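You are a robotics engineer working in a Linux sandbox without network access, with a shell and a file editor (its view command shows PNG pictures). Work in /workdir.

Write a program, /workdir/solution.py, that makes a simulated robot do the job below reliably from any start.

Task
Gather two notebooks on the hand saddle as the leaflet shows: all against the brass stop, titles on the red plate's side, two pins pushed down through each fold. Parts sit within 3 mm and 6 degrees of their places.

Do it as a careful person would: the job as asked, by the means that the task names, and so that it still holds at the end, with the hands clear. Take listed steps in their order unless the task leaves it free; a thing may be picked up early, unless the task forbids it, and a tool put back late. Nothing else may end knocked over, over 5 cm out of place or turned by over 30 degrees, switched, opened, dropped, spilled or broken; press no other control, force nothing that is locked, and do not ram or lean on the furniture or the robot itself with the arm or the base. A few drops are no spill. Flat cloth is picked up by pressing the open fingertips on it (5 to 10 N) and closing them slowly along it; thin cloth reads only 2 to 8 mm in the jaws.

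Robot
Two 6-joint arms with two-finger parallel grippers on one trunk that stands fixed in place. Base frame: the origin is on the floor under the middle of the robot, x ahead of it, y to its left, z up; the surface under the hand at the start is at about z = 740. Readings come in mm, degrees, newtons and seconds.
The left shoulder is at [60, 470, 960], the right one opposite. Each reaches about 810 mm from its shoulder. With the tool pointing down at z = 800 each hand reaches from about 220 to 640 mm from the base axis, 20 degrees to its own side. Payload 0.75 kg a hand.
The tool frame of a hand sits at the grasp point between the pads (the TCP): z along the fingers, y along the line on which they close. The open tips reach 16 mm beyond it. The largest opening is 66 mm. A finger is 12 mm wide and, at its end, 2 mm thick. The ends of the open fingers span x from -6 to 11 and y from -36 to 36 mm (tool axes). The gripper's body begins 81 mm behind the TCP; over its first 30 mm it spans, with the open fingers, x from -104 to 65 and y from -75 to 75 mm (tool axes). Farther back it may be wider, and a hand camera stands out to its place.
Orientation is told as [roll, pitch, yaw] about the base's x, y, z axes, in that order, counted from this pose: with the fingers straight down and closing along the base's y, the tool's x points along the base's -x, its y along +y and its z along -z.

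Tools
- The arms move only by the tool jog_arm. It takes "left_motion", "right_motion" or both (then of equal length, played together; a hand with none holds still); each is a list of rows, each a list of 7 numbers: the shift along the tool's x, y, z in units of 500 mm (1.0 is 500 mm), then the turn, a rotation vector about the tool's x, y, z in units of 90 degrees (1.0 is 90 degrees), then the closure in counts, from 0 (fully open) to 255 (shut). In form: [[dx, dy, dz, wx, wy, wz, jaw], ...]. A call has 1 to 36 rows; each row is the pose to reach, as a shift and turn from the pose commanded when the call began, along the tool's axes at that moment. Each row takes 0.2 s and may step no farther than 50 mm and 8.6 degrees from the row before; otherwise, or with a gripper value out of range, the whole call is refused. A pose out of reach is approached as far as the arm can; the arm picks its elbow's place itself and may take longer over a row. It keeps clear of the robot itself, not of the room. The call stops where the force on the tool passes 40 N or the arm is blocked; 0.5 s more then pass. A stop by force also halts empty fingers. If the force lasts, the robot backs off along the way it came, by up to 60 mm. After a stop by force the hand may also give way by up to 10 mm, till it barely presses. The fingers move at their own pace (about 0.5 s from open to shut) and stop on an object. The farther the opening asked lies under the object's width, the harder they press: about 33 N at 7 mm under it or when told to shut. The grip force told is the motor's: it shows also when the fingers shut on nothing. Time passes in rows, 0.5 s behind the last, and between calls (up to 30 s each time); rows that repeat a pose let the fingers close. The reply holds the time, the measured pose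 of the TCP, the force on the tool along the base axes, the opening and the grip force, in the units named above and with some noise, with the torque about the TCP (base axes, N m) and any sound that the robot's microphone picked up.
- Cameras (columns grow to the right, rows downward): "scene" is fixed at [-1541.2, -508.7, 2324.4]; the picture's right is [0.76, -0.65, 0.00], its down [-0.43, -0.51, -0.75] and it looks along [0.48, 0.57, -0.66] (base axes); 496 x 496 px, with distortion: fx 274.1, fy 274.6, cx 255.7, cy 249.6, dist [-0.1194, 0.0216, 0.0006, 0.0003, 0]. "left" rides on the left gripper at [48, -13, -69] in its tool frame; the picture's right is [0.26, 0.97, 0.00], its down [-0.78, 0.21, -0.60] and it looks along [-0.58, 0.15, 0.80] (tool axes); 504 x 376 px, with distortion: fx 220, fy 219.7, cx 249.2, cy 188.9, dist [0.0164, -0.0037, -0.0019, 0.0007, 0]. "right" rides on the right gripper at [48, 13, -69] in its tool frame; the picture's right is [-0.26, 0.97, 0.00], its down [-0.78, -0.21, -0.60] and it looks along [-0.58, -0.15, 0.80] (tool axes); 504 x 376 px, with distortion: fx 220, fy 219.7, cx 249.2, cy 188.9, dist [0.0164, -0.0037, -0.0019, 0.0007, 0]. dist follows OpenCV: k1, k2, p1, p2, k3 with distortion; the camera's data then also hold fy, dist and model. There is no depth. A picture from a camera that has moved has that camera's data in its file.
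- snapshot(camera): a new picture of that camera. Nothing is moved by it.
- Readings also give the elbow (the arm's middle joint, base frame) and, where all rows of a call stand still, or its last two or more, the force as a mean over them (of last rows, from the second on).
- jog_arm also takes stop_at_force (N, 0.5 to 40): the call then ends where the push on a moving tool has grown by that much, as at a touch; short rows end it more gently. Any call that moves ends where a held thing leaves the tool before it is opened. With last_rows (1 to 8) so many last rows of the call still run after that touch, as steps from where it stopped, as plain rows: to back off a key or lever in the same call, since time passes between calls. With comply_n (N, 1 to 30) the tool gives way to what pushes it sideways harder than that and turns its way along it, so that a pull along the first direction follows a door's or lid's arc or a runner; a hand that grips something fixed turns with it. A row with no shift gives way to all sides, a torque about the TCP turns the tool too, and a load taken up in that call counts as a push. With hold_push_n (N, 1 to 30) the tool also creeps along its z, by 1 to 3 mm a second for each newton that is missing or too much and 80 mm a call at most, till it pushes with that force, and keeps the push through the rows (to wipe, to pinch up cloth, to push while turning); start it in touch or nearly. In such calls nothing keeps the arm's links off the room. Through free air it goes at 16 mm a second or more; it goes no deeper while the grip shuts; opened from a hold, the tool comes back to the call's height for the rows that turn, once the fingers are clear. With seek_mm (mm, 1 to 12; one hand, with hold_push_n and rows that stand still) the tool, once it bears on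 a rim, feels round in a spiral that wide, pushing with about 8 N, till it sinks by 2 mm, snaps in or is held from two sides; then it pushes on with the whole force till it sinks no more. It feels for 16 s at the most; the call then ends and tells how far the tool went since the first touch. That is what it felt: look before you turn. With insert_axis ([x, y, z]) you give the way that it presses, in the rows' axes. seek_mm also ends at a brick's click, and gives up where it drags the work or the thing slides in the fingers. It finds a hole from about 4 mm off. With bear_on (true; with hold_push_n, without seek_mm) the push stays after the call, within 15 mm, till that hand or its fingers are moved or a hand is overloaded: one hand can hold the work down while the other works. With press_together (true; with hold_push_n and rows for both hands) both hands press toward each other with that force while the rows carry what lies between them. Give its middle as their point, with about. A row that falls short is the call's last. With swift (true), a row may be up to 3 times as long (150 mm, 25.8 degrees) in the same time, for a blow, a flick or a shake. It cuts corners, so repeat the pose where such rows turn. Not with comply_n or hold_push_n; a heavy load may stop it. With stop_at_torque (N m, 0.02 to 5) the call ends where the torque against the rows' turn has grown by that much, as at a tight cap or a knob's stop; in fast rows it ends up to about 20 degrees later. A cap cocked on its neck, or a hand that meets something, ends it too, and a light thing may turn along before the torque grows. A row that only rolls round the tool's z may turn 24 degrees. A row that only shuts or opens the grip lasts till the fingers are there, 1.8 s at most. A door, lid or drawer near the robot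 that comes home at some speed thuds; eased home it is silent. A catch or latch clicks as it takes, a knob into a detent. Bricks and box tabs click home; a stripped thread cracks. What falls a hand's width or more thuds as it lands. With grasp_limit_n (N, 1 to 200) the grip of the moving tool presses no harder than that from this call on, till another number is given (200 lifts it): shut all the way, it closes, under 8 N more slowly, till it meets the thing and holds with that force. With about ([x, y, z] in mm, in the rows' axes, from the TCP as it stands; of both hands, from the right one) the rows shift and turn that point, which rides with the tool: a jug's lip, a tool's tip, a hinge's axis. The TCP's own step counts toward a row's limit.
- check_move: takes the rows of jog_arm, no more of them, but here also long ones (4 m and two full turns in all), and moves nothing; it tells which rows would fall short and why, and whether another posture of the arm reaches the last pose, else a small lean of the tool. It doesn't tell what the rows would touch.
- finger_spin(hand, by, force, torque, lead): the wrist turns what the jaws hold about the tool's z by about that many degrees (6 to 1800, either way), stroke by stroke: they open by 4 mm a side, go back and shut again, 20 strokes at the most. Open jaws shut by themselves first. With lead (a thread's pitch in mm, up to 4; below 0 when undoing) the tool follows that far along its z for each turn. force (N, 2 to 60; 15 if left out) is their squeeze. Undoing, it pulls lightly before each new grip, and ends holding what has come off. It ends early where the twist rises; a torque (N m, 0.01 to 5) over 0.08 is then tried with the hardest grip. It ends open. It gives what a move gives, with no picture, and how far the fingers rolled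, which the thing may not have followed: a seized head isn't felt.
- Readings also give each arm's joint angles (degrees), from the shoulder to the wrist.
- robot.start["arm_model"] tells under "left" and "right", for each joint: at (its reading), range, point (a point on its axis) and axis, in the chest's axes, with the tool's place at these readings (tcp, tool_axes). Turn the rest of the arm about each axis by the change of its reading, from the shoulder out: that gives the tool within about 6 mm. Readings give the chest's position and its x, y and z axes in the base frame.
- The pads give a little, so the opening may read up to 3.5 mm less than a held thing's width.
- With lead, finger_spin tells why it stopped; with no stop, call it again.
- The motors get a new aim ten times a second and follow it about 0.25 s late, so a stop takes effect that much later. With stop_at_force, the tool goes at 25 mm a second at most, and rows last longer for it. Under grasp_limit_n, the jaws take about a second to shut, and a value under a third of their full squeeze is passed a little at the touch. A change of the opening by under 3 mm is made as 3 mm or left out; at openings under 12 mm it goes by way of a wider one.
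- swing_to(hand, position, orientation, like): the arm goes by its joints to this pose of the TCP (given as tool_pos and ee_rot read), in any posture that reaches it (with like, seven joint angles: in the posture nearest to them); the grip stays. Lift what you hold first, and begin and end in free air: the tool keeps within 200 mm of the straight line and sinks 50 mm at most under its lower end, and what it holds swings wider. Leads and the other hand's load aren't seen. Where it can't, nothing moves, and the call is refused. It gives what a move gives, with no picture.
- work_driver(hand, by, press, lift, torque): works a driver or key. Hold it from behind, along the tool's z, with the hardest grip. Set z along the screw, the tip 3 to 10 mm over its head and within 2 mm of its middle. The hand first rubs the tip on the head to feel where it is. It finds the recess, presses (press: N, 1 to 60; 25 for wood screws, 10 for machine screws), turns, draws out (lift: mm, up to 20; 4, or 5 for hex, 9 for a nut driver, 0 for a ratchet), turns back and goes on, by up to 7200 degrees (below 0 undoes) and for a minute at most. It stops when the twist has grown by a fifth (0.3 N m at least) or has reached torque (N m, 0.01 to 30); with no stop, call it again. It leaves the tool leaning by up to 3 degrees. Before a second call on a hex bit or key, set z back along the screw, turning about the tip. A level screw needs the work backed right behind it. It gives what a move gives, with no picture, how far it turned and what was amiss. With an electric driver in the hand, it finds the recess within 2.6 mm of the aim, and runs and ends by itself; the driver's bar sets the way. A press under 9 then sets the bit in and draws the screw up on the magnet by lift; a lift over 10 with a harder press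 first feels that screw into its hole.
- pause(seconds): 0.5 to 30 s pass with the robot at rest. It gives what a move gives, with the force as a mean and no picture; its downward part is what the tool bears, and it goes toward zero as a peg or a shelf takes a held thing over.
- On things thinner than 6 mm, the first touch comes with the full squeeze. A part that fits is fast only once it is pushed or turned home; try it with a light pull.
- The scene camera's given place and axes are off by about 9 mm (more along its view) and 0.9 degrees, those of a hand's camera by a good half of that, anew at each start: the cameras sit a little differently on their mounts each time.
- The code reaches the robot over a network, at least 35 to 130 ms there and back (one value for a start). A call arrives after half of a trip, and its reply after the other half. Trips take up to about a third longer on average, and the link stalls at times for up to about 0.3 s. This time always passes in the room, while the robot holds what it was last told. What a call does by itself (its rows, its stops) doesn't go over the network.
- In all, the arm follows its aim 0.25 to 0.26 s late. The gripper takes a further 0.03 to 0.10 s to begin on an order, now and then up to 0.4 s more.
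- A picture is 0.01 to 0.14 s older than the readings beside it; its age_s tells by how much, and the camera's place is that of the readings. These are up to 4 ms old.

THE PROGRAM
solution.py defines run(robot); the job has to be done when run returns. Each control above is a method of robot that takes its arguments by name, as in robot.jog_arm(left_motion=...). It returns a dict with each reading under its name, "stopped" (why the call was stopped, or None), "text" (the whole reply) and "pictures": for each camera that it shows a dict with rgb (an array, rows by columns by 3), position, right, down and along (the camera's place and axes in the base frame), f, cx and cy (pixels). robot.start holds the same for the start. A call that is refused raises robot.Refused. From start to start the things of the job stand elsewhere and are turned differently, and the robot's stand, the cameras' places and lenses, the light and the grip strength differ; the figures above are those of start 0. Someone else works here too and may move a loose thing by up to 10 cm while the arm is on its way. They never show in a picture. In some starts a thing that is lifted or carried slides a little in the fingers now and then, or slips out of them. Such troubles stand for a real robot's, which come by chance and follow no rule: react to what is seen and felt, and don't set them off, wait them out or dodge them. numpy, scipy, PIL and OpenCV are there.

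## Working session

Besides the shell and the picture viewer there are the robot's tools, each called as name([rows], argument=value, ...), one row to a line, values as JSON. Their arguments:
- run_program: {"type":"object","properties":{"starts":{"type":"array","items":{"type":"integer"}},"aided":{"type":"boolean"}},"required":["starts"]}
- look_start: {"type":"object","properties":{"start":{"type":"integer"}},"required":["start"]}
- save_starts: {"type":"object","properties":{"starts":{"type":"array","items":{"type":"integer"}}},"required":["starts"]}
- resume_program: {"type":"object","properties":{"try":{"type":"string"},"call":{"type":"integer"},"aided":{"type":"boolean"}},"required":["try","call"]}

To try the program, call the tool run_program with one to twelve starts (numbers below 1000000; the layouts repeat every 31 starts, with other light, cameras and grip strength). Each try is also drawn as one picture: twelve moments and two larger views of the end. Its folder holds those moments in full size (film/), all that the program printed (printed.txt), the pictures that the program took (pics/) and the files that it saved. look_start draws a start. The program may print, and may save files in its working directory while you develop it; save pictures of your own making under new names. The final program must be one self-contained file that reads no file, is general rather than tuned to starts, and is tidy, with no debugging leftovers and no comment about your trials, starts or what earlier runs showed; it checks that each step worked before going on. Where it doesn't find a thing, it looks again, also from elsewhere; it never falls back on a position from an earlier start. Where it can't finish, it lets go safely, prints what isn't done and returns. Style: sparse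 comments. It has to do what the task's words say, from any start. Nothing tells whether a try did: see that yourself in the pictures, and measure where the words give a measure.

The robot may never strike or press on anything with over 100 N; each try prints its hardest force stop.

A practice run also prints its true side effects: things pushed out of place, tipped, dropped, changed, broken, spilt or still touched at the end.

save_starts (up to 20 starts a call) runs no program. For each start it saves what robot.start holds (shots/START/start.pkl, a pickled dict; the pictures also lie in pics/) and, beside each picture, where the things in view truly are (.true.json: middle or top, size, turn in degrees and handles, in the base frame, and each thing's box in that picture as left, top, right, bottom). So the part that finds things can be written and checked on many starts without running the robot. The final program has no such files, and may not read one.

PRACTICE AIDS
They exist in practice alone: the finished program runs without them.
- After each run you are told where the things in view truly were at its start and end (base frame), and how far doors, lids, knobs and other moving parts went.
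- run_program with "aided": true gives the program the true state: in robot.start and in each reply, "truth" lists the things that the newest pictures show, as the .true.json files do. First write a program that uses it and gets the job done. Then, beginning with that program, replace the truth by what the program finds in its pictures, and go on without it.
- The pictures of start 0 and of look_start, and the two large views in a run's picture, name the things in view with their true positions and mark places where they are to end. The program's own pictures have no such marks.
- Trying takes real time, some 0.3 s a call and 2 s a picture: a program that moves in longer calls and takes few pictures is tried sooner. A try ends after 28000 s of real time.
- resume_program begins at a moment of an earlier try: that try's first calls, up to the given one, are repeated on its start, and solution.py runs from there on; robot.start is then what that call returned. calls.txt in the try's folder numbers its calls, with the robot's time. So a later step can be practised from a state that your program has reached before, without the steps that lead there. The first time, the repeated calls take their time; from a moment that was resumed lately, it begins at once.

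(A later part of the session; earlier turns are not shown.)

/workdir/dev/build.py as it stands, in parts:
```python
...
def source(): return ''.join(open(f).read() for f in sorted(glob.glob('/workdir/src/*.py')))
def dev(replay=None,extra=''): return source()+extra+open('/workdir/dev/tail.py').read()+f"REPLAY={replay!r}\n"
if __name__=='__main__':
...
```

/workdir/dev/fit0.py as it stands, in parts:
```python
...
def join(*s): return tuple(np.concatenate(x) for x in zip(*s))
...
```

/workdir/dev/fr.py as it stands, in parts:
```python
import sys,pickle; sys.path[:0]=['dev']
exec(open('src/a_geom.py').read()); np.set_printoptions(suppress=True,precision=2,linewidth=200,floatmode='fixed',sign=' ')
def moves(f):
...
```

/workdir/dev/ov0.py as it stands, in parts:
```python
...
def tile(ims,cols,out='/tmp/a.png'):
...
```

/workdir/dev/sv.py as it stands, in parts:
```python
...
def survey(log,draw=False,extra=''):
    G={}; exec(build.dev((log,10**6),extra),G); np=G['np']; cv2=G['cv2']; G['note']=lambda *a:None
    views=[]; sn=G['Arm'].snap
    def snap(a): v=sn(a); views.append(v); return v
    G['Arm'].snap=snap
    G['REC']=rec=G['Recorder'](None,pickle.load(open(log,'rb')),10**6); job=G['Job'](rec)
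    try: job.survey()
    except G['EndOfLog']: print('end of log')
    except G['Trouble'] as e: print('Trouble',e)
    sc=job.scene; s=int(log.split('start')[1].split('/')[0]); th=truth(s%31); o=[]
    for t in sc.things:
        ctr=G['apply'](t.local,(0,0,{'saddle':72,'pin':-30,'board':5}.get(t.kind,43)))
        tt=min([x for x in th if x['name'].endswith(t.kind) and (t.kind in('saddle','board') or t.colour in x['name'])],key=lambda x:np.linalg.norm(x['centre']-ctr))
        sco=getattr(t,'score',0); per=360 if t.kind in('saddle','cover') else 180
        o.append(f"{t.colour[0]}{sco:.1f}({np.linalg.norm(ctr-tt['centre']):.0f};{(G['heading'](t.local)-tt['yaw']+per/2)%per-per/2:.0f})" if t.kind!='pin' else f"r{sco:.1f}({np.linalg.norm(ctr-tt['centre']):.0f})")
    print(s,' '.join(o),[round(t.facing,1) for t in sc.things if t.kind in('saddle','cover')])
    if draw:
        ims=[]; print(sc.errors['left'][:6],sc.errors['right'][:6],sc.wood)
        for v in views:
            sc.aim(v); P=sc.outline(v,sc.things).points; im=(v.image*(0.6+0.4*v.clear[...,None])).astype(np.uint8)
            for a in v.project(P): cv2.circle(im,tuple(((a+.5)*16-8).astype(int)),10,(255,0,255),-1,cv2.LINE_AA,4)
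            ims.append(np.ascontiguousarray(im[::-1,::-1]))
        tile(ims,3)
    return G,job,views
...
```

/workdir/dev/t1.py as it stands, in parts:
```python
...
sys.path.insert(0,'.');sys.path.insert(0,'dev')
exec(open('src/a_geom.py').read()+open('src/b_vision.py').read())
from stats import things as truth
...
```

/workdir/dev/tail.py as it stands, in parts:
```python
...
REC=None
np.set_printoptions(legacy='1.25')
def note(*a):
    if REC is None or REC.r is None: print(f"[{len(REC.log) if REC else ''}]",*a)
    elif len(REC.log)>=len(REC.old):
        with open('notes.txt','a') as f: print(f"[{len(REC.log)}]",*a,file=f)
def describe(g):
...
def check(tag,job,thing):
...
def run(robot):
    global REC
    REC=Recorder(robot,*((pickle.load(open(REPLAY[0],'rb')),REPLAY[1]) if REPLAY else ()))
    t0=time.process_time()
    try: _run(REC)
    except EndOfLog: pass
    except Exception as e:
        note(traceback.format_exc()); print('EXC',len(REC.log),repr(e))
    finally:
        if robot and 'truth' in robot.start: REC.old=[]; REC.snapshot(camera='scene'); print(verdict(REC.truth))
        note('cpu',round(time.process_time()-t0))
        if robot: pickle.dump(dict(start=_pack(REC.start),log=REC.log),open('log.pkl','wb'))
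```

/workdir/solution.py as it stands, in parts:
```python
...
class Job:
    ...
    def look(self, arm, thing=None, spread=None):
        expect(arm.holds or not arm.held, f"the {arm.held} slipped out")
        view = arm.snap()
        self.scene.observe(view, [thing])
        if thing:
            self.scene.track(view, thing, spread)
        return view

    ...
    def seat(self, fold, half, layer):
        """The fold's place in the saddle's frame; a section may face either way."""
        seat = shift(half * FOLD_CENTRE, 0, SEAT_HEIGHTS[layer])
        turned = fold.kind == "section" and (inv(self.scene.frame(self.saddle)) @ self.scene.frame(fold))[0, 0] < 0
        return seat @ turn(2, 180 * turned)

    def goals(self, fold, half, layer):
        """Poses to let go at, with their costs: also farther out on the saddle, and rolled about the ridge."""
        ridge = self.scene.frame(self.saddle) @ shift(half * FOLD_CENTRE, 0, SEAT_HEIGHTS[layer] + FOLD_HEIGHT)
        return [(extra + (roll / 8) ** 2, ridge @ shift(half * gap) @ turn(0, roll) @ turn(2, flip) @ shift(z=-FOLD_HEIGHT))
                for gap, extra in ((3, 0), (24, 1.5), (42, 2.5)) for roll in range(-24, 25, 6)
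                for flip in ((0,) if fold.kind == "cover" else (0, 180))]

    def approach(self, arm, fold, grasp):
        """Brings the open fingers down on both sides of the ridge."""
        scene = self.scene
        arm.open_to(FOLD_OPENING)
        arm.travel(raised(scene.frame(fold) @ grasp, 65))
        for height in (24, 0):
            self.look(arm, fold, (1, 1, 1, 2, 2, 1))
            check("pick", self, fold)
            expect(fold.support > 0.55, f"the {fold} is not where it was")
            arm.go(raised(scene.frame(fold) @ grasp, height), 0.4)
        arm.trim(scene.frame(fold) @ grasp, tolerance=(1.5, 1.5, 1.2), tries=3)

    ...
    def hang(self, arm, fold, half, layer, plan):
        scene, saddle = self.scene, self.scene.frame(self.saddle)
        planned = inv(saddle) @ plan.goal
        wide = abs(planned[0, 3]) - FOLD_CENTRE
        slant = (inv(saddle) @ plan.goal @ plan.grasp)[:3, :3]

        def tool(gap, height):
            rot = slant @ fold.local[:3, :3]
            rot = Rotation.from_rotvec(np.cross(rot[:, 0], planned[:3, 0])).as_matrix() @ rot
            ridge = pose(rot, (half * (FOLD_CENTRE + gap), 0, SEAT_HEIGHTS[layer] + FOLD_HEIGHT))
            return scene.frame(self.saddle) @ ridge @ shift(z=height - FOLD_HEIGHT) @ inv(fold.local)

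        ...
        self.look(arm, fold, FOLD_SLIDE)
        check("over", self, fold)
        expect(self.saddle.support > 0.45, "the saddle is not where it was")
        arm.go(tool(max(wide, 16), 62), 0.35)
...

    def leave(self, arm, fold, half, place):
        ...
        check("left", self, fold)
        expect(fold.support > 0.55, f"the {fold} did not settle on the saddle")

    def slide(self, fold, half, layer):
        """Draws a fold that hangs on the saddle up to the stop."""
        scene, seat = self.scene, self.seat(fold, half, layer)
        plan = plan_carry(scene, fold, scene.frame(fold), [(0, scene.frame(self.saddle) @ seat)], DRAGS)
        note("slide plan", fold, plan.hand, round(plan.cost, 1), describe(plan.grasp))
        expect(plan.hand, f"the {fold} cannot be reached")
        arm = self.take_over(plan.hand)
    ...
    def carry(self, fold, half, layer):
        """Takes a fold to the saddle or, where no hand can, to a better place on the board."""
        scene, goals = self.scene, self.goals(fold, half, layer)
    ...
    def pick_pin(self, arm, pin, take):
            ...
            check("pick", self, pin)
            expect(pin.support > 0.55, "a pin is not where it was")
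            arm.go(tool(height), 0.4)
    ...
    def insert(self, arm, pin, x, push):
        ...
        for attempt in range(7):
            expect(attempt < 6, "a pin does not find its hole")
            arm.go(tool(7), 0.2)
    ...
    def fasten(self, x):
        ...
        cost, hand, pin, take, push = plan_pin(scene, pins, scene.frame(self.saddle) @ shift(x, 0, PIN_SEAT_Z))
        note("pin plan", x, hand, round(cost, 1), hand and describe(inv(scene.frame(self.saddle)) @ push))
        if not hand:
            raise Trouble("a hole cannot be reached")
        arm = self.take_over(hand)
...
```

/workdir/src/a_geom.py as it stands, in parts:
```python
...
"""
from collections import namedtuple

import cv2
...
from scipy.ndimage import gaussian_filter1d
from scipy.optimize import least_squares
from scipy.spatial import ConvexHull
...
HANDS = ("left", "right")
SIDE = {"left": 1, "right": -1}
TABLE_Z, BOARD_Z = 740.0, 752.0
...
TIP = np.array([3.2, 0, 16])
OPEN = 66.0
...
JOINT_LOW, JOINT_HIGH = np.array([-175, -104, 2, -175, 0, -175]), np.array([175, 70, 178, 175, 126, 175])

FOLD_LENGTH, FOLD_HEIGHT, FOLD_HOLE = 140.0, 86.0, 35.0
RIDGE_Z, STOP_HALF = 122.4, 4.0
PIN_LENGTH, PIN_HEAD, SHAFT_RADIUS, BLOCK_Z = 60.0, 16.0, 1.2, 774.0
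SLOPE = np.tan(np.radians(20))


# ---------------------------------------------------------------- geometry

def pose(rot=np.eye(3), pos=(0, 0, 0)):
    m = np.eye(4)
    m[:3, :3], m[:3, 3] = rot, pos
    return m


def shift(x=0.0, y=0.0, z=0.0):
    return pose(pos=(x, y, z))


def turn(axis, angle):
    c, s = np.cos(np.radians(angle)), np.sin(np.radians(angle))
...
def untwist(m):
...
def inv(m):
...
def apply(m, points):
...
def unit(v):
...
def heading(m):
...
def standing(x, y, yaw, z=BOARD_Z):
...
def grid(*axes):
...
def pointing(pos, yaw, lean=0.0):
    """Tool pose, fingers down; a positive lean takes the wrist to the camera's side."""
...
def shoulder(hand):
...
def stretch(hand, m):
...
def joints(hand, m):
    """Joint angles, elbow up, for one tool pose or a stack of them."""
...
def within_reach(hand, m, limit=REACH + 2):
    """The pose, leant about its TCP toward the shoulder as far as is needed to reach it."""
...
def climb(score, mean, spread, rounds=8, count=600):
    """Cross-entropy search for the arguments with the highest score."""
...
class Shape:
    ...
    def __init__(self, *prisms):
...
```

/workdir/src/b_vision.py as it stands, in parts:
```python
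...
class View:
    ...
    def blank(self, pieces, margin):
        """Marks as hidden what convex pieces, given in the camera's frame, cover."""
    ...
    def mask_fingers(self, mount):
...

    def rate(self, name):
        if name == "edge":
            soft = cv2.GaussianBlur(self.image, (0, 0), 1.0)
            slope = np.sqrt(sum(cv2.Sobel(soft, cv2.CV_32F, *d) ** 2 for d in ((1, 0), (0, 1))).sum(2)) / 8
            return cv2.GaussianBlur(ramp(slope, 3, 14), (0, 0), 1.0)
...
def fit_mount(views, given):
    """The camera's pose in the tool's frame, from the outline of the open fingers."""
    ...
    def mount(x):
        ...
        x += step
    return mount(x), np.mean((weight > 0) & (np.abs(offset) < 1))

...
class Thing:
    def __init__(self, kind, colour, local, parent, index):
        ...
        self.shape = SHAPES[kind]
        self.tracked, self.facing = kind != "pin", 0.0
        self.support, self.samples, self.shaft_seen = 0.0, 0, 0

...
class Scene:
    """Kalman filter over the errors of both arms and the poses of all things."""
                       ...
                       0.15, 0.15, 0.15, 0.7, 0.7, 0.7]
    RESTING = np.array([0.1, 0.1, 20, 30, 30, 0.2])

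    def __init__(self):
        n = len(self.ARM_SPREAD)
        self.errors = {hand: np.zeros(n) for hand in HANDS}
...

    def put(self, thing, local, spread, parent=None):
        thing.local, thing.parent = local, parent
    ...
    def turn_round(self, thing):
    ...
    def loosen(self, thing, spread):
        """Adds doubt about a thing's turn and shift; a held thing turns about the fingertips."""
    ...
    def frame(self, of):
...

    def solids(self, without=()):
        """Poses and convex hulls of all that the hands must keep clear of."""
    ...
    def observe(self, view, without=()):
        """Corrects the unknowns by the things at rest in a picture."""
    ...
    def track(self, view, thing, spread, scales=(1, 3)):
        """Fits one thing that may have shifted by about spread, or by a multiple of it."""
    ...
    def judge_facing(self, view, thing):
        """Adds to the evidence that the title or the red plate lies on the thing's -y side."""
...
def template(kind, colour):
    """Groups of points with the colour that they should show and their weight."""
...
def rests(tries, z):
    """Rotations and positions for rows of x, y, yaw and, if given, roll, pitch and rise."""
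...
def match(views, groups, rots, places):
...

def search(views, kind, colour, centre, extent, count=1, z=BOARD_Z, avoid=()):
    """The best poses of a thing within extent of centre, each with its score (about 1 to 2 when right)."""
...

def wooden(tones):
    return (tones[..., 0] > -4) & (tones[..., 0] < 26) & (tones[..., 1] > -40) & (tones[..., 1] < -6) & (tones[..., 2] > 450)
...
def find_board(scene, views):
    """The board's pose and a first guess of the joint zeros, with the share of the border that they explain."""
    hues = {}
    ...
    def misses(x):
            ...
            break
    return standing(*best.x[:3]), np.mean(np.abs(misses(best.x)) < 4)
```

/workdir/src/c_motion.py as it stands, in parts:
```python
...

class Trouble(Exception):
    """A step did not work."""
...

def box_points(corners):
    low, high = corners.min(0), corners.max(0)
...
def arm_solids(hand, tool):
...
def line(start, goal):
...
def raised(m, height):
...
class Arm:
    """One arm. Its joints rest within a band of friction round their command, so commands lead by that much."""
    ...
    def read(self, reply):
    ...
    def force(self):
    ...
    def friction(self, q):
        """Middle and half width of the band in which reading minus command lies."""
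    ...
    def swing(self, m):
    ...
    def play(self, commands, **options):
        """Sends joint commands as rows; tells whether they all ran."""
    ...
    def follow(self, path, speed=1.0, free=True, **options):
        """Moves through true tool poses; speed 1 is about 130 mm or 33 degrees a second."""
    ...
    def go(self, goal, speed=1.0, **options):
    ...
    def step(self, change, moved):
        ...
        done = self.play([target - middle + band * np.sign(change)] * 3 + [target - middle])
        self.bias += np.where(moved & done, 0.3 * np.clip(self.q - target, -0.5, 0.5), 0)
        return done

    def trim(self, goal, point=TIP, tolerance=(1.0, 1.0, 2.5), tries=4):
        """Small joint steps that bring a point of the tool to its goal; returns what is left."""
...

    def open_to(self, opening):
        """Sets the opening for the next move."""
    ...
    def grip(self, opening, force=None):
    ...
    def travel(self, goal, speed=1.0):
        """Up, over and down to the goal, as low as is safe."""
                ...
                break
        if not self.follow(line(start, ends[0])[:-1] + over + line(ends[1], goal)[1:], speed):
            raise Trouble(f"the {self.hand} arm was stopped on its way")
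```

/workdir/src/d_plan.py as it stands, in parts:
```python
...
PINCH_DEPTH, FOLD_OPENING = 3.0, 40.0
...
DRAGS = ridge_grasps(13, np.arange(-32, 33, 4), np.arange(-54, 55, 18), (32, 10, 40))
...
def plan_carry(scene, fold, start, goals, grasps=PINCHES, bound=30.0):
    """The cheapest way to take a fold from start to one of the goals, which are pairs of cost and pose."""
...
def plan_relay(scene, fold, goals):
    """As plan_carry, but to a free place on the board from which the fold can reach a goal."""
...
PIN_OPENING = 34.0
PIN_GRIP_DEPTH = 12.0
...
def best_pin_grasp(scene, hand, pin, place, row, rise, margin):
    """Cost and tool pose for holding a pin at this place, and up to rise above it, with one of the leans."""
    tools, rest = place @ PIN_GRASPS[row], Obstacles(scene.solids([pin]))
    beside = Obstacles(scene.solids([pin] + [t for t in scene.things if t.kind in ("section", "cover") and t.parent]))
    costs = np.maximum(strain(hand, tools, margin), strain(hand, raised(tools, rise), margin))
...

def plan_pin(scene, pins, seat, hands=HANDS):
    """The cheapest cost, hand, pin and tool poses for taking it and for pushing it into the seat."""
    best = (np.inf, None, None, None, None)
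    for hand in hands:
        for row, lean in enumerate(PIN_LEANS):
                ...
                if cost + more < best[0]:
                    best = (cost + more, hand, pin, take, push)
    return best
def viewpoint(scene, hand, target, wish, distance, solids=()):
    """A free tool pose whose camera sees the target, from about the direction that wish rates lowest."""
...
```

```bash
cd /workdir; python3 - <<'EOF'
s=open('src/a_geom.py').read()
s=s.replace("from collections import namedtuple\n","import copy\nfrom collections import namedtuple\n")
s=s.replace("from scipy.optimize import least_squares","from scipy.optimize import least_squares, linear_sum_assignment")
s=s.replace('''SLOPE = np.tan(np.radians(20))

''','''SLOPE = np.tan(np.radians(20))


class Trouble(Exception):
    """A step did not work and may be tried again."""


class Impasse(Exception):
    """The job cannot go on."""


def expect(condition, trouble):
    if not condition:
        raise Trouble(trouble)

''')
open('src/a_geom.py','w').write(s)

s=open('src/c_motion.py').read()
s=s.replace(s[s.index('class Trouble'):s.index('def box_points')],'')
old=s[s.index('    def trim('):s.index('    def open_to')]
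new='''    def trim(self, goal, point=TIP, tolerance=(1.0, 1.0, 2.5), tries=4, axes=np.eye(3)):
        """Small joint steps that bring a point of the tool to its goal, within a tolerance along each of the axes."""
        scale = np.r_[1.6 / np.array(tolerance), np.full(3, 0.6)]

        def error(m):
            return scale * np.r_[axes @ apply(m, point),
                                 Rotation.from_matrix(m[:3, :3] @ goal[:3, :3].T).as_rotvec(degrees=True)]

        for _ in range(tries):
            tool = self.tool
            miss = axes @ (apply(goal, point) - apply(tool, point))
            if np.linalg.norm(miss[:2] / tolerance[:2]) < 1 and abs(miss[2]) < tolerance[2]:
                break
            jac = np.array([error(self.scene.tool(self.hand, self.q + d * 0.01)) - error(tool) for d in np.eye(6)]).T * 100
            wanted, used = error(goal) - error(tool), np.array([1, abs(miss[2]) > max(3.3, tolerance[2]), 1, 1, 1, 1], float)
            for _ in range(2):
                change = used * np.linalg.solve((jac * used).T @ (jac * used) + np.eye(6), (jac * used).T @ wanted)
                used *= np.abs(change) > 0.04
            if not self.step(change * used, np.arange(6) != 1):
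                break

    def sink_axes(self, place):
        """Rows of axes at a place; turning the shoulder alone moves a point there along the third."""
        out = unit(place - shoulder(self.hand))
        across = unit(np.cross((0, 0, 1), out))
        return np.array([out, across, np.cross(out, across)])

    def sink(self, depth):
        """Lowers the tool by the shoulder alone, the steadiest way to go straight down at the shoulder's height."""
        lever = np.linalg.norm((self.tool[:3, 3] - shoulder(self.hand))[:2])
        middle, band = self.friction(self.q)
        command = self.q - middle
        command[1] += band[1] + np.degrees(depth / lever)
        return self.play([command] * 2)

'''
s=s.replace(old,new)
s=s.replace("0.3 * np.clip(self.q - target, -0.5, 0.5)","0.2 * np.clip(self.q - target, -0.4, 0.4)")
s=s.replace('''        if not self.follow(line(start, ends[0])[:-1] + over + line(ends[1], goal)[1:], speed):
            raise Trouble(f"the {self.hand} arm was stopped on its way")
''','''        expect(self.follow(line(start, ends[0])[:-1] + over + line(ends[1], goal)[1:], speed),
               f"the {self.hand} arm was stopped on its way")
''')
open('src/c_motion.py','w').write(s)

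s=open('src/b_vision.py').read()
s=s.replace('''    def rate(self, name):
''','''    def rate(self, name):
        if isinstance(name, tuple):
            return np.max([self.colour(one) for one in name], 0)
''')
s=s.replace('''        self.tracked, self.facing = kind != "pin", 0.0
''','''        self.tracked, self.facing, self.score, self.origin = kind != "pin", 0.0, 0.0, local
''')
old=s[s.index('    def __init__(self):\n        n = len'):s.index('    def put(')]
new='''    def __init__(self, stock):
        n = len(self.ARM_SPREAD)
        self.index = {hand: np.arange(n) + k * n for k, hand in enumerate(HANDS)}
        self.things = [Thing(kind, colour, shift(x=-3000), None, 2 * n + 6 * k + np.arange(6))
                       for k, (kind, colour) in enumerate(stock)]
        self.readings, self.openings, self.seen_at, self.mounts, self.wood = {}, {}, {}, {}, {}
        self.reset()

    def reset(self):
        self.errors = {hand: np.zeros(len(self.ARM_SPREAD)) for hand in HANDS}
        self.cov = np.diag(np.r_[self.ARM_SPREAD, self.ARM_SPREAD, np.zeros(6 * len(self.things))] ** 2)

'''
s=s.replace(old,new)
s=s.replace("    RESTING = np.array([0.1, 0.1, 20, 30, 30, 0.2])\n","")
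s=s.replace('''    def solids(self, without=()):''','''    def masked(self, view, things):
        """A copy of a view in which these things are blanked."""
        view = copy.copy(view)
        view.clear = view.clear.copy()
        view.blank([apply(inv(view.camera) @ self.frame(t), t.shape.edges.reshape(-1, 3)) for t in things], 5)
        return view

    def solids(self, without=()):''')
old=s[s.index('def search('):s.index('def wooden')]
new='''def refine(views, groups, first, z, spread, tilts):
    """Score and pose of the best match near a first guess of x, y and yaw."""
    def score(tries):
        return match(views, groups, *rests(tries, z))

    best, top = climb(score, first, (spread, spread, 6), 5, 200)
    if tilts:
        tilted, higher = climb(score, np.r_[best, 0, 0, -2], (5, 5, 3, 7, 4, 3), 9, 300)
        best, top = (tilted, higher) if higher > top + 0.06 else (best, top)
    rots, places = rests(best[None], z)
    return top, pose(rots[0], places[0])


def search(views, kind, colour, centre, count, z=BOARD_Z):
    """Likely poses of a thing round the board's centre, each with its score (about 1.5 when right)."""
    groups = template(kind, colour)
    step, apart = (5, 25) if kind == "pin" else (12, 55)
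    spots = grid(*[np.arange(c - e, c + e + 1, step) for c, e in zip(centre, (290, 560))])
    probe = {"pin": groups[:1], "saddle": groups[1:2]}.get(kind, [(grid([0], [0], (25, 50, 75)), colour, 1)])
    merit = match(views, probe, *rests(np.c_[spots, np.zeros(len(spots))], z))
    spots = spots[np.argsort(-merit)[:220 * count]]
    yaws = [0] if kind == "pin" else np.arange(0, 180, 12)
    tries = np.c_[np.repeat(spots, len(yaws), 0), np.tile(yaws, len(spots))]
    merit, found = match(views, groups, *rests(tries, z)), []
    for _ in range(count + 2):
        first = tries[merit.argmax()]
        merit[np.linalg.norm(tries[:, :2] - first[:2], axis=1) < apart] = -9
        found.append(refine(views, groups, first, z, 0.6 * step, kind in FOLDS))
    return found


def distinct(found, apart):
    kept = []
    for top, m in sorted(found, key=lambda item: -item[0]):
        if all(np.linalg.norm(m[:2, 3] - other[:2, 3]) > apart for _, other in kept):
            kept.append((top, m))
    return kept


'''
s=s.replace(old,new)
s=s.replace("    return mount(x), np.mean((weight > 0) & (np.abs(offset) < 1))","    return mount(x)")
s=s.replace('''    """The board's pose and a first guess of the joint zeros, with the share of the border that they explain."""''','''    """The board's pose; also sets a first guess of the joint zeros."""''')
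s=s.replace('''    return standing(*best.x[:3]), np.mean(np.abs(misses(best.x)) < 4)''','''    return standing(*best.x[:3])''')
open('src/b_vision.py','w').write(s)
s=open('src/a_geom.py').read()
s=s.replace("FOLD_LENGTH, FOLD_HEIGHT, FOLD_HOLE =",'FOLDS = ("section", "cover")\nFOLD_LENGTH, FOLD_HEIGHT, FOLD_HOLE =')
open('src/a_geom.py','w').write(s)
s=open('src/d_plan.py').read()
s=s.replace('t.kind in ("section", "cover") and t.parent','t.kind in FOLDS and t.parent')
open('src/d_plan.py','w').write(s)
EOF
cat dev/t2.py
```

```text
# planner on true layouts
import sys,time; sys.path[:0]=['.','dev']
import build; exec(build.dev())
from stats import things as truth
for s in map(int,sys.argv[1:]) if sys.argv[1:] else range(31):
    t0=time.time(); sc=Scene(); th=truth(s); o=[]
    for kind in ('board','saddle','section','cover','pin'):
        for x in th:
            if x['name'].endswith(kind): sc.add(kind,x['name'].split()[0],standing(*x['centre'][:2],x['yaw'],812 if kind=='pin' else 752),np.ones(6))
    job=Job.__new__(Job); job.scene=sc; job.saddle=sc.things[1]; S=sc.frame(job.saddle)
    D=lambda g:','.join(__import__('re').findall(r'-?\d+',describe(g))[:3])
    for layer,(kind,*colours) in enumerate(LAYERS):
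        lh=1 if S[1,0]>0 else -1
        for half in (lh,-lh)[::1 if layer%2 else -1]:
            fold=max([t for t in sc.things if t.colour==colours[half>0] and t.parent is None],key=lambda t:sc.frame(t)[1,3]*half*lh)
            goals=job.goals(fold,half,layer); txt=fold.colour[0]
            for _ in range(4):
                direct=plan_carry(sc,fold,sc.frame(fold),goals); relay=plan_relay(sc,fold,goals) if direct.cost>5 else direct
                p=direct if direct.cost<=relay.cost+3 else relay
                if not p.hand: txt+='FAIL'; break
                txt+=f"{p.hand[0].upper()}{p.cost:.0f}"
                if p is direct:
                    m=inv(S)@p.goal; gap=abs(m[0,3])-74; roll=np.degrees(np.arcsin(m[1,2]))
                    if p.cost>4.5: txt+=f"({D(p.grasp)};r{abs(roll):.0f})"
                    if gap>10:
                        seat=S@shift(half*74,0,SEAT_HEIGHTS[layer]); q=plan_carry(sc,fold,S@shift(half*gap)@inv(S)@seat,[(0,seat)],DRAGS); txt+=f"s{q.cost:.0f}"
                    break
                fold.local=p.goal; txt+='>'
            sc.put(fold,shift(half*74,0,SEAT_HEIGHTS[layer]),np.ones(6),job.saddle); o.append(txt)
    print(s,' '.join(o),f"{time.time()-t0:.0f}s",flush=True)
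```

```bash
cd /workdir; cat > src/e_job.py <<'EOF'

# ---------------------------------------------------------------- the job

LAYERS = (("white", "white"), ("yellow", "yellow"), ("blue", "blue"), ("teal", "purple"))
STOCK = ([("board", "wood"), ("saddle", "steel")] + [("section", colour) for pair in LAYERS[:3] for colour in pair]
         + [("cover", colour) for colour in LAYERS[3]] + [("pin", "red")] * 4)
SEAT_HEIGHTS = (41.0, 45.0, 49.0, 53.0)
FOLD_CENTRE = STOP_HALF + FOLD_LENGTH / 2
HOLES = [half * (FOLD_CENTRE + out) for out in (-FOLD_HOLE, FOLD_HOLE) for half in (1, -1)]
HOLE_Z, PIN_SEAT_Z = SEAT_HEIGHTS[-1] + FOLD_HEIGHT, 157.0
FOLD_GRIP, SPINE = 20, 3.7
SURE, LIKELY = 1.15, 0.9

# Doubts about a pose: three turns, then three shifts.
LOOSE = {"board": (0.03, 0.03, 3, 10, 10, 0.1), "saddle": (0.05, 0.05, 2, 4, 4, 0.1), "pin": (2, 2, 0, 3, 3, 1),
         "section": (3, 2, 2, 3, 3, 2), "cover": (3, 2, 2, 3, 3, 2)}
FOLD_SLIDE, PIN_SLIDE = (1.2, 1.2, 0.3, 1, 0.1, 0.4), (0.7, 0.7, 0, 0.2, 0.2, 0.3)


def outlooks(hand, variant):
    g, (dx, dy, yaw) = SIDE[hand], ((0, 0, 0), (-30, -45, -35), (15, 40, 30))[variant % 3]
    return [within_reach(hand, pointing((x + dx, (y + dy) * g, z), (turned + yaw) * g, lean), 585)
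            for x, y, z, turned, lean in ((330, 300, 1090, 5, -10), (480, 330, 1080, 5, -15),
                                          (400, 330, 1080, -70, -10), (370, 90, 1050, -10, 0))]


def parking(hand):
    return pointing((300, 430 * SIDE[hand], 1080), -72 * SIDE[hand], -10)


class Job:
    def __init__(self, robot):
        self.robot, self.scene = robot, Scene(STOCK)
        self.arms = {hand: Arm(robot, self.scene, hand) for hand in HANDS}
        self.board, self.saddle, *self.parts = self.scene.things
        self.stacks, self.pins = {-1: [], 1: []}, []
        self.rounds, self.slippery = 0, True

    @property
    def done(self):
        return self.stacks[-1] + self.stacks[1] + self.pins

    def loose(self, colour=None):
        busy = self.done + [arm.held for arm in self.arms.values()]
        return [t for t in self.parts if t not in busy and colour in (None, t.colour)]

    def on_saddle(self, thing):
        return inv(self.scene.frame(self.saddle)) @ self.scene.frame(thing)

    def other(self, arm):
        return self.arms[HANDS[arm.hand == "left"]]

    def look(self, arm, thing=None, spread=None):
        expect(arm.holds or not arm.held, f"the {arm.held} slipped out")
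        view = arm.snap()
        self.scene.observe(view, [thing])
        note(*odd(self, thing))
        if thing:
            self.scene.track(view, thing, spread)
        return view

    def park(self, arm):
        if np.linalg.norm(arm.tool[:3, 3] - parking(arm.hand)[:3, 3]) > 60:
            arm.travel(parking(arm.hand), 1.2)

    def take_over(self, hand):
        self.park(self.other(self.arms[hand]))
        return self.arms[hand]

    # ------------------------------------------------------------ finding

    def look_round(self):
        scene, views = self.scene, []
        for arm in (arm for arm in self.arms.values() if not arm.held):
            own = []
            if arm.opening < OPEN - 2:
                arm.grip(OPEN)
            for m in outlooks(arm.hand, self.rounds):
                arm.swing(m)
                own.append(arm.snap())
            arm.swing(parking(arm.hand))
            if arm.hand not in scene.mounts:
                scene.mounts[arm.hand] = fit_mount(own, arm.nominal_mount)
                for view in own:
                    view.mask_fingers(scene.mounts[arm.hand])
            views += own
        self.rounds += 1
        return views

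    def assign(self, things, found):
        """Gives the best of the found poses to the things that were nearest to them."""
        found = [item for item in distinct(found, 18 if things[0].kind == "pin" else 38) if item[0] > LIKELY][:len(things)]
        ways = np.array([np.linalg.norm(t.local[:3, 3] - m[:3, 3]) ** 0.5 for t in things for _, m in found])
        for thing in things:
            thing.score = 0.0
        for i, j in zip(*linear_sum_assignment(ways.reshape(len(things), -1))):
            thing, (things[i].score, m) = things[i], found[j]
            agreement = m[:3, 0] @ thing.local[:3, 0]
            thing.facing *= abs(agreement) > 0.7
            self.scene.put(thing, m @ turn(2, 180 * (agreement < 0)), LOOSE[thing.kind])

    def locate(self, views):
        """Finds the saddle and all loose things anew."""
        scene, doubt = self.scene, self.scene.cov.copy()
        for view in views:
            scene.observe(view, scene.things[1:])
        for view in views:
            scene.aim(view)
        scene.cov, centre = doubt, self.board.local[:2, 3]
        tops = ("steel", *(stack[-1].colour for stack in self.stacks.values() if stack))
        self.assign([self.saddle], search(views, "saddle", tops, centre, 1))
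        saddle, bare = scene.frame(self.saddle), [scene.masked(view, self.done) for view in views]
        for kind, colour in dict.fromkeys((t.kind, t.colour) for t in self.loose()):
            things = self.loose(colour)
            found = search(bare, kind, colour, centre, len(things), BOARD_Z + PIN_LENGTH * (kind == "pin"))
            for place in self.next_places(colour):
                m = saddle @ place
                found.append(refine(views, template(kind, colour), (*m[:2, 3], heading(m)), m[2, 3], 5, kind in FOLDS))
            self.assign(things, found)
        for view in views:
            scene.observe(view, [t for t in self.parts if not t.score])
        for thing in [t for t in self.loose() if t.kind == "cover"] + ([] if self.done else [self.saddle]):
            for view in views:
                scene.aim(view)
                scene.judge_facing(view, thing)
            if thing.facing < 0:
                scene.turn_round(thing)

    def next_places(self, colour):
        """Where on the saddle a part of this colour may have landed."""
        if colour == "red":
            return [shift(x, 0, PIN_SEAT_Z) for x in HOLES[len(self.pins):][:1] if len(self.done) >= 8]
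        return [shift(half * (FOLD_CENTRE + gap), 0, SEAT_HEIGHTS[len(stack)]) for half, stack in self.stacks.items()
                for gap in (3, 25, 50) if len(stack) < len(LAYERS) and LAYERS[len(stack)][half > 0] == colour]

    def survey(self):
        """Looks over the board, and from further places while anything is in doubt."""
        scene, views, first = self.scene, [], not self.rounds
        wanted = [self.saddle] + ([] if any(arm.held for arm in self.arms.values()) else self.loose())
        for _ in range(3):
            views += self.look_round()
            now = dict(scene.readings)
            if first:
                scene.reset()
                scene.put(self.board, find_board(scene, views), LOOSE["board"])
            self.locate(views)
            scene.readings.update(now)
            note("survey", [round(t.facing, 1) for t in scene.things if t.kind in ("saddle", "cover")], [round(t.score, 1) for t in scene.things[1:]])
            if all(t.score > SURE and (t.facing > 0.8 or t.kind in ("section", "pin")) for t in wanted):
                break
        if not self.saddle.score:
            raise Impasse("the saddle is not to be seen")

    def confirm_saddle(self, arm):
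        """Judges by the last picture or, where a load hid the saddle in it, by one of the parked hand."""
        things = [self.saddle] + [stack[-1] for stack in self.stacks.values() if stack and stack[-1].tracked]
        if sum(t.samples for t in things) < 30:
            self.look(self.other(arm))
        samples = sum(t.samples for t in things)
        note("saddle", samples, round(sum(t.samples * t.support for t in things) / max(samples, 1), 2))
        expect(samples < 30 or sum(t.samples * t.support for t in things) > 0.5 * samples, "the saddle is not where it was")

    # ------------------------------------------------------------ folds

    def seat(self, fold, half):
        """The fold's place in the saddle's frame; a section may face either way."""
        turned = fold.kind == "section" and self.on_saddle(fold)[0, 0] < 0
        return shift(half * FOLD_CENTRE, 0, SEAT_HEIGHTS[len(self.stacks[half])]) @ turn(2, 180 * turned)

    def gap(self, fold, half):
        return half * self.on_saddle(fold)[0, 3] - FOLD_CENTRE

    def goals(self, fold, half):
        """Poses to let go at, with their costs: also farther out on the saddle, and rolled about the ridge."""
        ridge = self.scene.frame(self.saddle) @ shift(*self.seat(fold, half)[:3, 3]) @ shift(z=FOLD_HEIGHT)
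        return [(extra + (roll / 8) ** 2, ridge @ shift(half * gap) @ turn(0, roll) @ turn(2, flip) @ shift(z=-FOLD_HEIGHT))
                for gap, extra in ((3, 0), (24, 1.5), (42, 2.5)) for roll in range(-24, 25, 6)
                for flip in ((0,) if fold.kind == "cover" else (0, 180))]

    def sight(self, arm, fold, spread=(1, 1, 1, 2, 2, 1)):
        view = self.look(arm, fold, spread)
        check("pick", self, fold)
        expect(fold.support > 0.6, f"the {fold} is not where it was")
        if fold.kind == "cover":
            self.scene.judge_facing(view, fold)
            note("facing", round(fold.facing, 1))
            expect(fold.facing > 0, f"the {fold} faces the other way")

    def approach(self, arm, fold, grasp):
        """Brings the open fingers down on both sides of the ridge."""
        arm.open_to(FOLD_OPENING)
        arm.travel(raised(self.scene.frame(fold) @ grasp, 65))
        for height in (24, 0):
            self.sight(arm, fold)
            expect(arm.go(raised(self.scene.frame(fold) @ grasp, height), 0.4), f"the way to the {fold} is blocked")

    def pinch(self, arm, fold, grasp):
        """Takes a fold by its very spine, as the slanted leaves squeeze out of a grip. The opening tells the depth.

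        Slippery leaves are taken a little lower and let slide till the spine catches.
        """
        scene, level = self.scene, 0.0
        for attempt in range(12):
            self.sight(arm, fold, (0.5, 0.5, 0.5, 1, 1, 0.3))
            low, aim, high = (4.25, 5.4, 7.2) if self.slippery else (3.15 if attempt < 6 else 2.3, SPINE, 4.25)
            spine = scene.frame(fold) @ grasp
            arm.trim(raised(spine, level + (SPINE - aim) / (2 * SLOPE)), tolerance=(1.5, 1.5, 1.2 if self.slippery else 0.5))
            arm.grip(0, FOLD_GRIP)
            closed, opening = arm.tool, arm.opening
            depth = max((opening - SPINE) / (2 * SLOPE), -3.5)
            level = np.clip((level + (apply(closed, TIP) - apply(spine, TIP))[2] + depth) / 2, -7, 7)
            note("pinch", self.slippery, opening, "level", round(level, 1))
            if low < opening < high:
                arm.go(raised(closed, 8), 0.08)
                note("lifted", arm.opening)
                if arm.holds and arm.opening < 4.25:
                    return self.take(arm, fold, raised(closed, depth), (apply(grasp, TIP)[0], 0, FOLD_HEIGHT - PINCH_DEPTH),
                                     (3, 2, 2, 1.5, 0.5, 1.5))
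                self.slippery = not arm.holds
                if arm.holds:
                    arm.go(closed, 0.1, free=False)
            arm.grip(16)
        raise Trouble(f"the fingers get no hold of the {fold}")

    def take(self, arm, thing, tool, point, spread):
        """Notes that the fingers, at this pose, have centred a point of the thing between them."""
        thing.origin = self.scene.frame(thing)
        local = inv(tool) @ thing.origin
        local[1, 3] -= apply(local, point)[1]
        self.scene.put(thing, local, spread, arm.hand)
        arm.held = thing

    def release(self, arm, place, parent=None):
        thing, arm.held = arm.held, None
        self.scene.put(thing, place, np.zeros(6), parent)
        arm.grip(PIN_OPENING if thing.kind == "pin" else FOLD_OPENING)

    def watch_fold(self, arm, fold):
        self.look(arm, fold, FOLD_SLIDE)
        check("held", self, fold)
        expect(fold.support > 0.5, f"the {fold} has shifted in the fingers")

    def hang(self, arm, fold, half, plan):
        scene, saddle, top = self.scene, self.scene.frame(self.saddle), self.seat(fold, half)[2, 3] + FOLD_HEIGHT
        planned = inv(saddle) @ plan.goal
        wide = abs(planned[0, 3]) - FOLD_CENTRE
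        slant = (planned @ plan.grasp)[:3, :3]

        def tool(gap, height):
            rot = slant @ fold.local[:3, :3]
            rot = Rotation.from_rotvec(np.cross(rot[:, 0], planned[:3, 0])).as_matrix() @ rot
            ridge = pose(rot, (half * (FOLD_CENTRE + gap), 0, top))
            return scene.frame(self.saddle) @ ridge @ shift(z=height - FOLD_HEIGHT) @ inv(fold.local)

        arm.travel(tool(max(wide, 22), 108), 0.7)
        self.watch_fold(arm, fold)
        self.confirm_saddle(arm)
        arm.go(tool(max(wide, 16), 62), 0.35)
        self.watch_fold(arm, fold)
        arm.go(tool(max(wide, 9), 22), 0.2, free=False)
        for gap, height in ((max(wide, 7), 6), (-2.5, 4)) if wide < 10 else ((wide, 4),):
            if arm.holds:
                self.watch_fold(arm, fold)
                arm.go(tool(gap, height), 0.12, free=False)
        if arm.holds:
            arm.go(raised(arm.tool, -3), 0.12, free=False)
        self.release(arm, shift(half * np.clip(self.gap(fold, half), 0.5, 60)) @ self.seat(fold, half), self.saddle)
        self.leave(arm, fold, half)

    def leave(self, arm, fold, half):
        """Rises from a fold on the saddle and looks where it has come to rest."""
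        self.scene.loosen(self.saddle, (0, 0, 0.2, 1.2, 0.5, 0))
        for lower in self.stacks[half]:
            lower.tracked = False
        above = raised(arm.tool, 50)
        inward = pose(pos=-half * 35 * self.scene.frame(self.saddle)[:3, 0]) @ above
        arm.follow(line(arm.tool, above) + line(above, inward)[1:], 0.6)
        self.look(arm, fold, (0.5, 0.5, 0.3, 2.5, 0.3, 1.2))
        check("left", self, fold)
        expect(fold.support > 0.55, f"the {fold} did not settle on the saddle")

    def slide(self, fold, half):
        """Draws a fold that hangs on the saddle up to the stop."""
        scene, seat = self.scene, self.seat(fold, half)
        plan = plan_carry(scene, fold, scene.frame(fold), [(0, scene.frame(self.saddle) @ seat)], DRAGS)
        note("slide plan", fold, plan.hand, round(plan.cost, 1), describe(plan.grasp))
        expect(plan.hand, f"the {fold} cannot be reached")
        arm = self.take_over(plan.hand)
        self.approach(arm, fold, plan.grasp)
        self.sight(arm, fold, (0.5, 0.5, 0.5, 1, 1, 0.3))
        arm.trim(scene.frame(fold) @ plan.grasp, tolerance=(1.5, 1.5, 2.5))
        arm.grip(0, 6)
        way = scene.frame(self.saddle)[:3, :3] @ (-half * (self.gap(fold, half) + 3.5), 0, 1.5)
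        arm.go(pose(pos=way) @ arm.tool, 0.12, free=False)
        arm.grip(FOLD_OPENING)
        scene.put(fold, shift(half * 0.5) @ seat, np.zeros(6), self.saddle)
        self.leave(arm, fold, half)

    def set_down(self, arm, place):
        thing = arm.held
        arm.travel(raised(place @ inv(thing.local), 30), 0.7)
        self.look(arm, thing, FOLD_SLIDE)
        arm.go(raised(place @ inv(thing.local), -1), 0.2, free=False)
        self.release(arm, place)
        arm.go(raised(arm.tool, 60), 0.6)
        self.look(arm, thing, (1, 1, 3, 4, 4, 1))
        check("set", self, thing)

    def carry(self, fold, half):
        """Takes a fold to the saddle or, where no hand can, to a better place on the board."""
        scene, goals = self.scene, self.goals(fold, half)
        direct = plan_carry(scene, fold, scene.frame(fold), goals)
        relay = plan_relay(scene, fold, goals) if direct.cost > 5 else direct
        plan = direct if direct.cost <= relay.cost + 3 else relay
        note("plan", fold, half, plan.hand, round(direct.cost, 1), round(relay.cost, 1), describe(plan.grasp), plan.hand and untwist(inv(scene.frame(self.saddle)) @ plan.goal))
        expect(plan.hand, f"the {fold} cannot be reached")
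        arm = self.take_over(plan.hand)
        self.approach(arm, fold, plan.grasp)
        self.pinch(arm, fold, plan.grasp)
        arm.go(raised(arm.tool, 45), 1.2)
        self.watch_fold(arm, fold)
        if plan is direct:
            self.hang(arm, fold, half, plan)
        else:
            self.set_down(arm, plan.goal)

    def gather(self, fold, half):
        """Brings a fold nearer to its place; tells whether it is there."""
        if not fold.score:
            raise Impasse(f"the {fold} is not to be seen standing")
        off, gap = untwist(inv(self.seat(fold, half)) @ self.on_saddle(fold)), self.gap(fold, half)
        astride = np.abs(off[:3]).max() < 4 and np.abs(off[4:]).max() < 3.5 and -3 < gap < 70
        if astride and gap < 1.5 and fold.parent is self.saddle:
            return True
        (self.slide if astride else self.carry)(fold, half)

    # ------------------------------------------------------------ pins

    def pick_pin(self, arm, pin, take):
        scene = self.scene
        grasp = shift(*-scene.frame(pin)[:3, 3]) @ take

        def tool(height):
            return shift(*scene.frame(pin)[:3, 3]) @ raised(grasp, height)

        scene.put(pin, shift(*pin.local[:3, 3]), (3, 3, 0, 3, 3, 0.7))
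        arm.open_to(PIN_OPENING)
        arm.travel(tool(60))
        for height, spread in ((28, 1), (0, 1), (None, 0.5)):
            self.look(arm, pin, (spread, spread, 0, spread, spread, 0.1))
            check("pick", self, pin)
            expect(pin.support > 0.55, "a pin is not where it was")
            if height is not None:
                expect(arm.go(tool(height), 0.4), "the way to a pin is blocked")
        arm.trim(tool(0), tolerance=(0.8, 0.8, 2))
        arm.grip(0, 200)
        note("grip", arm.opening)
        expect(8 < arm.opening < 27, "the fingers missed a pin")
        self.take(arm, pin, arm.tool, (0, 0, -PIN_GRIP_DEPTH), (3, 3, 0, 1, 1, 1))
        arm.go(raised(arm.tool, 40), 0.2)
        self.look(arm, pin, PIN_SLIDE)
        check("held", self, pin)

    def insert(self, arm, x, push):
        scene, pin, helper = self.scene, arm.held, self.other(arm)

        def hole():
            return apply(scene.frame(self.saddle), (x, 0, HOLE_Z))

        def tool(height):
            """Holds the pin upright with its tip this far along the way that it will sink."""
            held, way = push @ pin.local, arm.sink_axes(hole())[2]
            upright = Rotation.from_rotvec(np.cross(held[:3, 2], (0, 0, 1))).as_matrix() @ held[:3, :3]
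            arc = max(height + 2, 0) * way * (1, 1, 0) / way[2]
            return pose(upright, hole() + arc + (0, 0, PIN_LENGTH + height)) @ inv(pin.local)

        def point():
            return apply(pin.local, (0, 0, -PIN_LENGTH))

        def watch(tag):
            """The tip's offset from the hole, in the saddle's axes."""
            self.look(arm, pin, PIN_SLIDE)
            if post is not None:
                self.look(helper, pin, np.multiply(PIN_SLIDE, 0.5))
            note(tag, pin.shaft_seen, "tip", apply(self.on_saddle(pin), (0, 0, -PIN_LENGTH)) - (x, 0, HOLE_Z), arm.force[2])
            return apply(self.on_saddle(pin), (0, 0, -PIN_LENGTH)) - (x, 0, HOLE_Z)

        arm.travel(tool(30))
        self.look(arm, pin, np.multiply(PIN_SLIDE, 2))
        self.confirm_saddle(arm)
        own = unit(((push @ scene.mounts[arm.hand])[:3, 3] - hole()) * (1, 1, 0))
        post = viewpoint(scene, helper.hand, hole() + (0, 0, 12), lambda d: (d @ own / 0.3) ** 2 + ((d[:, 2] - 0.35) / 0.25) ** 2,
                         160, arm_solids(arm.hand, tool(0)) + arm_solids(arm.hand, tool(-42)))
        if post is not None:
            helper.open_to(OPEN)
            helper.travel(post)
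            self.look(helper, pin, PIN_SLIDE)
        for attempt in range(7):
            expect(attempt < 6, "a pin does not find its hole")
            arm.go(tool(9), 0.2)
            for _ in range(8):
                height = watch("near")[2]
                miss = apply(tool(height), point()) - apply(arm.tool, point())
                if np.linalg.norm(miss) < 0.8 and 1.5 < height < 15:
                    break
                arm.trim(tool(8), point(), (0.55, 0.55, 5), 8, arm.sink_axes(hole()))
            arm.sink(apply(arm.tool, point())[2] - hole()[2] + 12)
            off = watch("sunk")
            if off[2] < -6 and abs(off[1]) < 2.9 and abs(off[0]) < 3.5:
                break
            note("MISS")
        for height in (-25, -47):
            arm.go(tool(height), 0.1, free=False)
        self.release(arm, shift(x, 0, PIN_SEAT_Z), self.saddle)
        arm.go(raised(arm.tool, 35), 0.4)
        self.look(arm, pin, (1, 1, 0, 0.7, 0.7, 1.5))
        check("done", self, pin)
        arm.go(raised(arm.tool, 30), 0.6)
        expect(pin.support > 0.55 and np.linalg.norm(pin.local[:3, 3] - (x, 0, PIN_SEAT_Z)) < 4, "a pin is not down in its hole")
        self.pins.append(pin)

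    def fasten(self, x):
        scene, seat = self.scene, self.scene.frame(self.saddle) @ shift(x, 0, PIN_SEAT_Z)
        arm = next((arm for arm in self.arms.values() if arm.held), None)
        if arm:
            push = best_pin_grasp(scene, arm.hand, arm.held, seat, self.pin_lean, 50, 12)[1]
        else:
            pins = [t for t in self.loose("red") if t.score]
            if not pins:
                raise Impasse("no pin is to be seen")
            pins = [t for t in pins if np.linalg.norm(t.local[:3, 3] - seat[:3, 3]) < 30] or pins
            cost, hand, pin, self.pin_lean, take, push = plan_pin(scene, pins, seat)
            note("pin plan", x, hand, round(cost, 1), hand and describe(inv(scene.frame(self.saddle)) @ push))
            expect(hand, "a pin or its hole cannot be reached")
            arm = self.take_over(hand)
            self.pick_pin(arm, pin, take)
        expect(push is not None, "a hole cannot be reached")
        self.insert(arm, x, push)
        return True

    # ------------------------------------------------------------ the whole

    def free_hands(self, keep=()):
        """Puts back what the hands still hold, but for the kinds to keep, and parks them."""
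        for arm in sorted(self.arms.values(), key=lambda arm: bool(arm.held)):
            if arm.held and not arm.holds:
                self.release(arm, self.scene.frame(arm.held))
            elif arm.held and arm.held.kind not in keep:
                self.set_down(arm, arm.held.origin)
            elif not arm.held and arm.opening < PIN_OPENING - 2:
                arm.grip(PIN_OPENING)
            self.park(arm)
        for thing in self.loose():
            if thing.parent:
                self.scene.put(thing, self.scene.frame(thing), LOOSE[thing.kind])

    def persist(self, step, *arguments):
        """Repeats a step till it is done; after a mishap everything is looked for again."""
        mishaps = []
        for _ in range(12):
            try:
                if mishaps and mishaps[-1]:
                    self.free_hands(keep=("pin",))
                    self.survey()
                    mishaps.append(None)
                if step(*arguments):
                    return
            except (Trouble, self.robot.Refused) as trouble:
                note("TROUBLE", trouble)
                mishaps.append(trouble)
        raise Impasse(next((trouble for trouble in mishaps[::-1] if trouble), "a fold does not come up to the stop"))

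    def work(self):
        self.arms["right"].swing(parking("right"))
        self.survey()
        scene = self.scene
        left_half = 1 if scene.frame(self.saddle)[1, 0] > 0 else -1
        for layer, colours in enumerate(LAYERS):
            for half in (left_half, -left_half)[::1 if layer % 2 else -1]:
                fold = max(self.loose(colours[half > 0]), key=lambda t: t.local[1, 3] * half * left_half)
                self.persist(self.gather, fold, half)
                self.stacks[half].append(fold)
        for x in HOLES:
            self.persist(self.fasten, x)


def run(robot):
    job = Job(robot)
    try:
        job.work()
    except (Trouble, Impasse, robot.Refused) as reason:
        print(f"Not done, as {reason}. Still to place:", ", ".join(str(t) for t in job.parts if t not in job.done))
    for _ in range(3):
        try:
            return job.free_hands()
        except (Trouble, robot.Refused) as reason:
            print(f"The hands are not clear yet, as {reason}.")
EOF
python3 - <<'EOF'
s=open('/workdir/src/d_plan.py').read()
s=s.replace('''def plan_pin(scene, pins, seat, hands=HANDS):
    """The cheapest cost, hand, pin and tool poses for taking it and for pushing it into the seat."""
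    best = (np.inf, None, None, None, None)
    for hand in hands:''','''def plan_pin(scene, pins, seat):
    """The cheapest cost, hand, pin, lean and tool poses for taking it and for pushing it into the seat."""
    best = (np.inf, None, None, None, None, None)
    for hand in HANDS:''')
s=s.replace("best = (cost + more, hand, pin, take, push)","best = (cost + more, hand, pin, row, take, push)")
open('/workdir/src/d_plan.py','w').write(s)
s=open('/workdir/dev/tail.py').read()
s=s.replace("def note(*a):\n","def odd(job,thing):\n    o=[f'{t.colour}{t.support:.2f}/{t.samples}' for t in job.scene.things if t is not thing and t.tracked and t.parent not in HANDS and t.samples>=20 and t.support<.45]\n    return ['odd']+o if o else []\ndef note(*a):\n    if not a: return\n")
s=s.replace("        note(traceback.format_exc()); print('EXC',len(REC.log),repr(e))","        note(traceback.format_exc()); print('EXC',len(REC.log),repr(e))")
open('/workdir/dev/tail.py','w').write(s)
s=open('/workdir/dev/t2.py').read()
s=s.replace("sc=Scene(); th=truth(s); o=[]","sc=Scene(STOCK); th=truth(s); o=[]")
a=s.index("    for kind in ('board'"); b=s.index("    D=lambda")
s=s[:a]+'''    th=list(th)
    for t in sc.things:
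        x=[x for x in th if x['name'].endswith(t.kind) and (t.kind in('board','saddle') or t.colour in x['name'])][0]; th.remove(x)
        t.local=standing(*x['centre'][:2],x['yaw'],812 if t.kind=='pin' else 752)
    job=Job.__new__(Job); job.scene=sc; job.saddle=sc.things[1]; S=sc.frame(job.saddle); job.stacks={-1:[],1:[]}
'''+s[b:]
s=s.replace("for layer,(kind,*colours) in","for layer,colours in").replace("job.goals(fold,half,layer)","job.goals(fold,half)").replace("o.append(txt)","o.append(txt); job.stacks[half].append(fold)")
open('/workdir/dev/t2.py','w').write(s)
EOF
sed -i 's/^    try: job.survey()/    try: job.arms["right"].swing(G["parking"]("right")); job.survey()/' dev/sv.py
python3 dev/build.py && OMP_NUM_THREADS=1 python3 dev/sv.py runs/028_start[15]/log.pkl && OMP_NUM_THREADS=1 python3 dev/t2.py 14 && python3 - <<'EOF'
import sys; sys.path[:0]=['/workdir/dev']
import build; exec(build.dev())
for h in HANDS:
    for v in range(3): print(h,v,[(round(stretch(h,m)),int(np.minimum(joints(h,m)-JOINT_LOW,JOINT_HIGH-joints(h,m)).min())) for m in outlooks(h,v)+[parking(h)]])
EOF
```

```text
1 w0.0(4;0) s1.5(4;0) w1.6(3;0) w1.6(5;0) y1.5(6;0) y1.5(4;0) b1.6(2;-0) b1.6(5;0) t1.5(5;-0) p1.5(3;-0) r1.4(4) r1.5(4) r1.4(3) r1.5(3) [3.7, 1.9, 1.6]
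5 w0.0(2;-0) s1.5(3;0) w1.6(3;-0) w1.5(3;-1) y1.6(3;0) y1.6(6;1) b1.5(3;0) b1.3(2;0) t1.6(3;-0) p1.4(2;1) r1.5(6) r1.5(6) r1.4(6) r1.5(5) [3.1, 1.5, 1.9]Traceback (most recent call last):
  File "/workdir/dev/t2.py", line 9, in <module>
    x=[x for x in th if x['name'].endswith(t.kind) and (t.kind in('board','saddle') or t.colour in x['name'])][0]; th.remove(x)
      ~~~~~~~~~~~~~~~~~~~~~~~~~~~~~~~~~~~~~~~~~~~~~~~~~~~~~~~~~~~~~~~~~~~~~~~~~~~~~~~~~~~~~~~~~~~~~~~~~~~~~~~~^^^
IndexError: list index out of range
```

```bash
cd /workdir; python3 -c "
from stats import things
print([x['name'] for x in things(14)])"; sed -n 1,14p stats.py
```

```text
['gathering saddle', 'white folded section', 'white folded section', 'yellow folded section', 'yellow folded section', 'blue folded section', 'blue folded section', 'teal folded cover', 'purple folded cover', 'red register pin', 'red register pin', 'red register pin', 'gathering board']
import json,glob,pickle
def things(s):
    allt={}
    for c in ('scene','left','right'):
        for x in json.load(open(f'shots/{s}/pics/000_{c}.true.json'))['things']:
            allt[(x['name'],tuple(x['centre']))]=x
    return list(allt.values())
if __name__=='__main__':
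  for s in range(31):
    d=pickle.load(open(f'shots/{s}/start.pkl','rb'))
    o=[]
    for x in things(s):
        if 'pin' in x['name']: continue
        n=x['name'].split()
```

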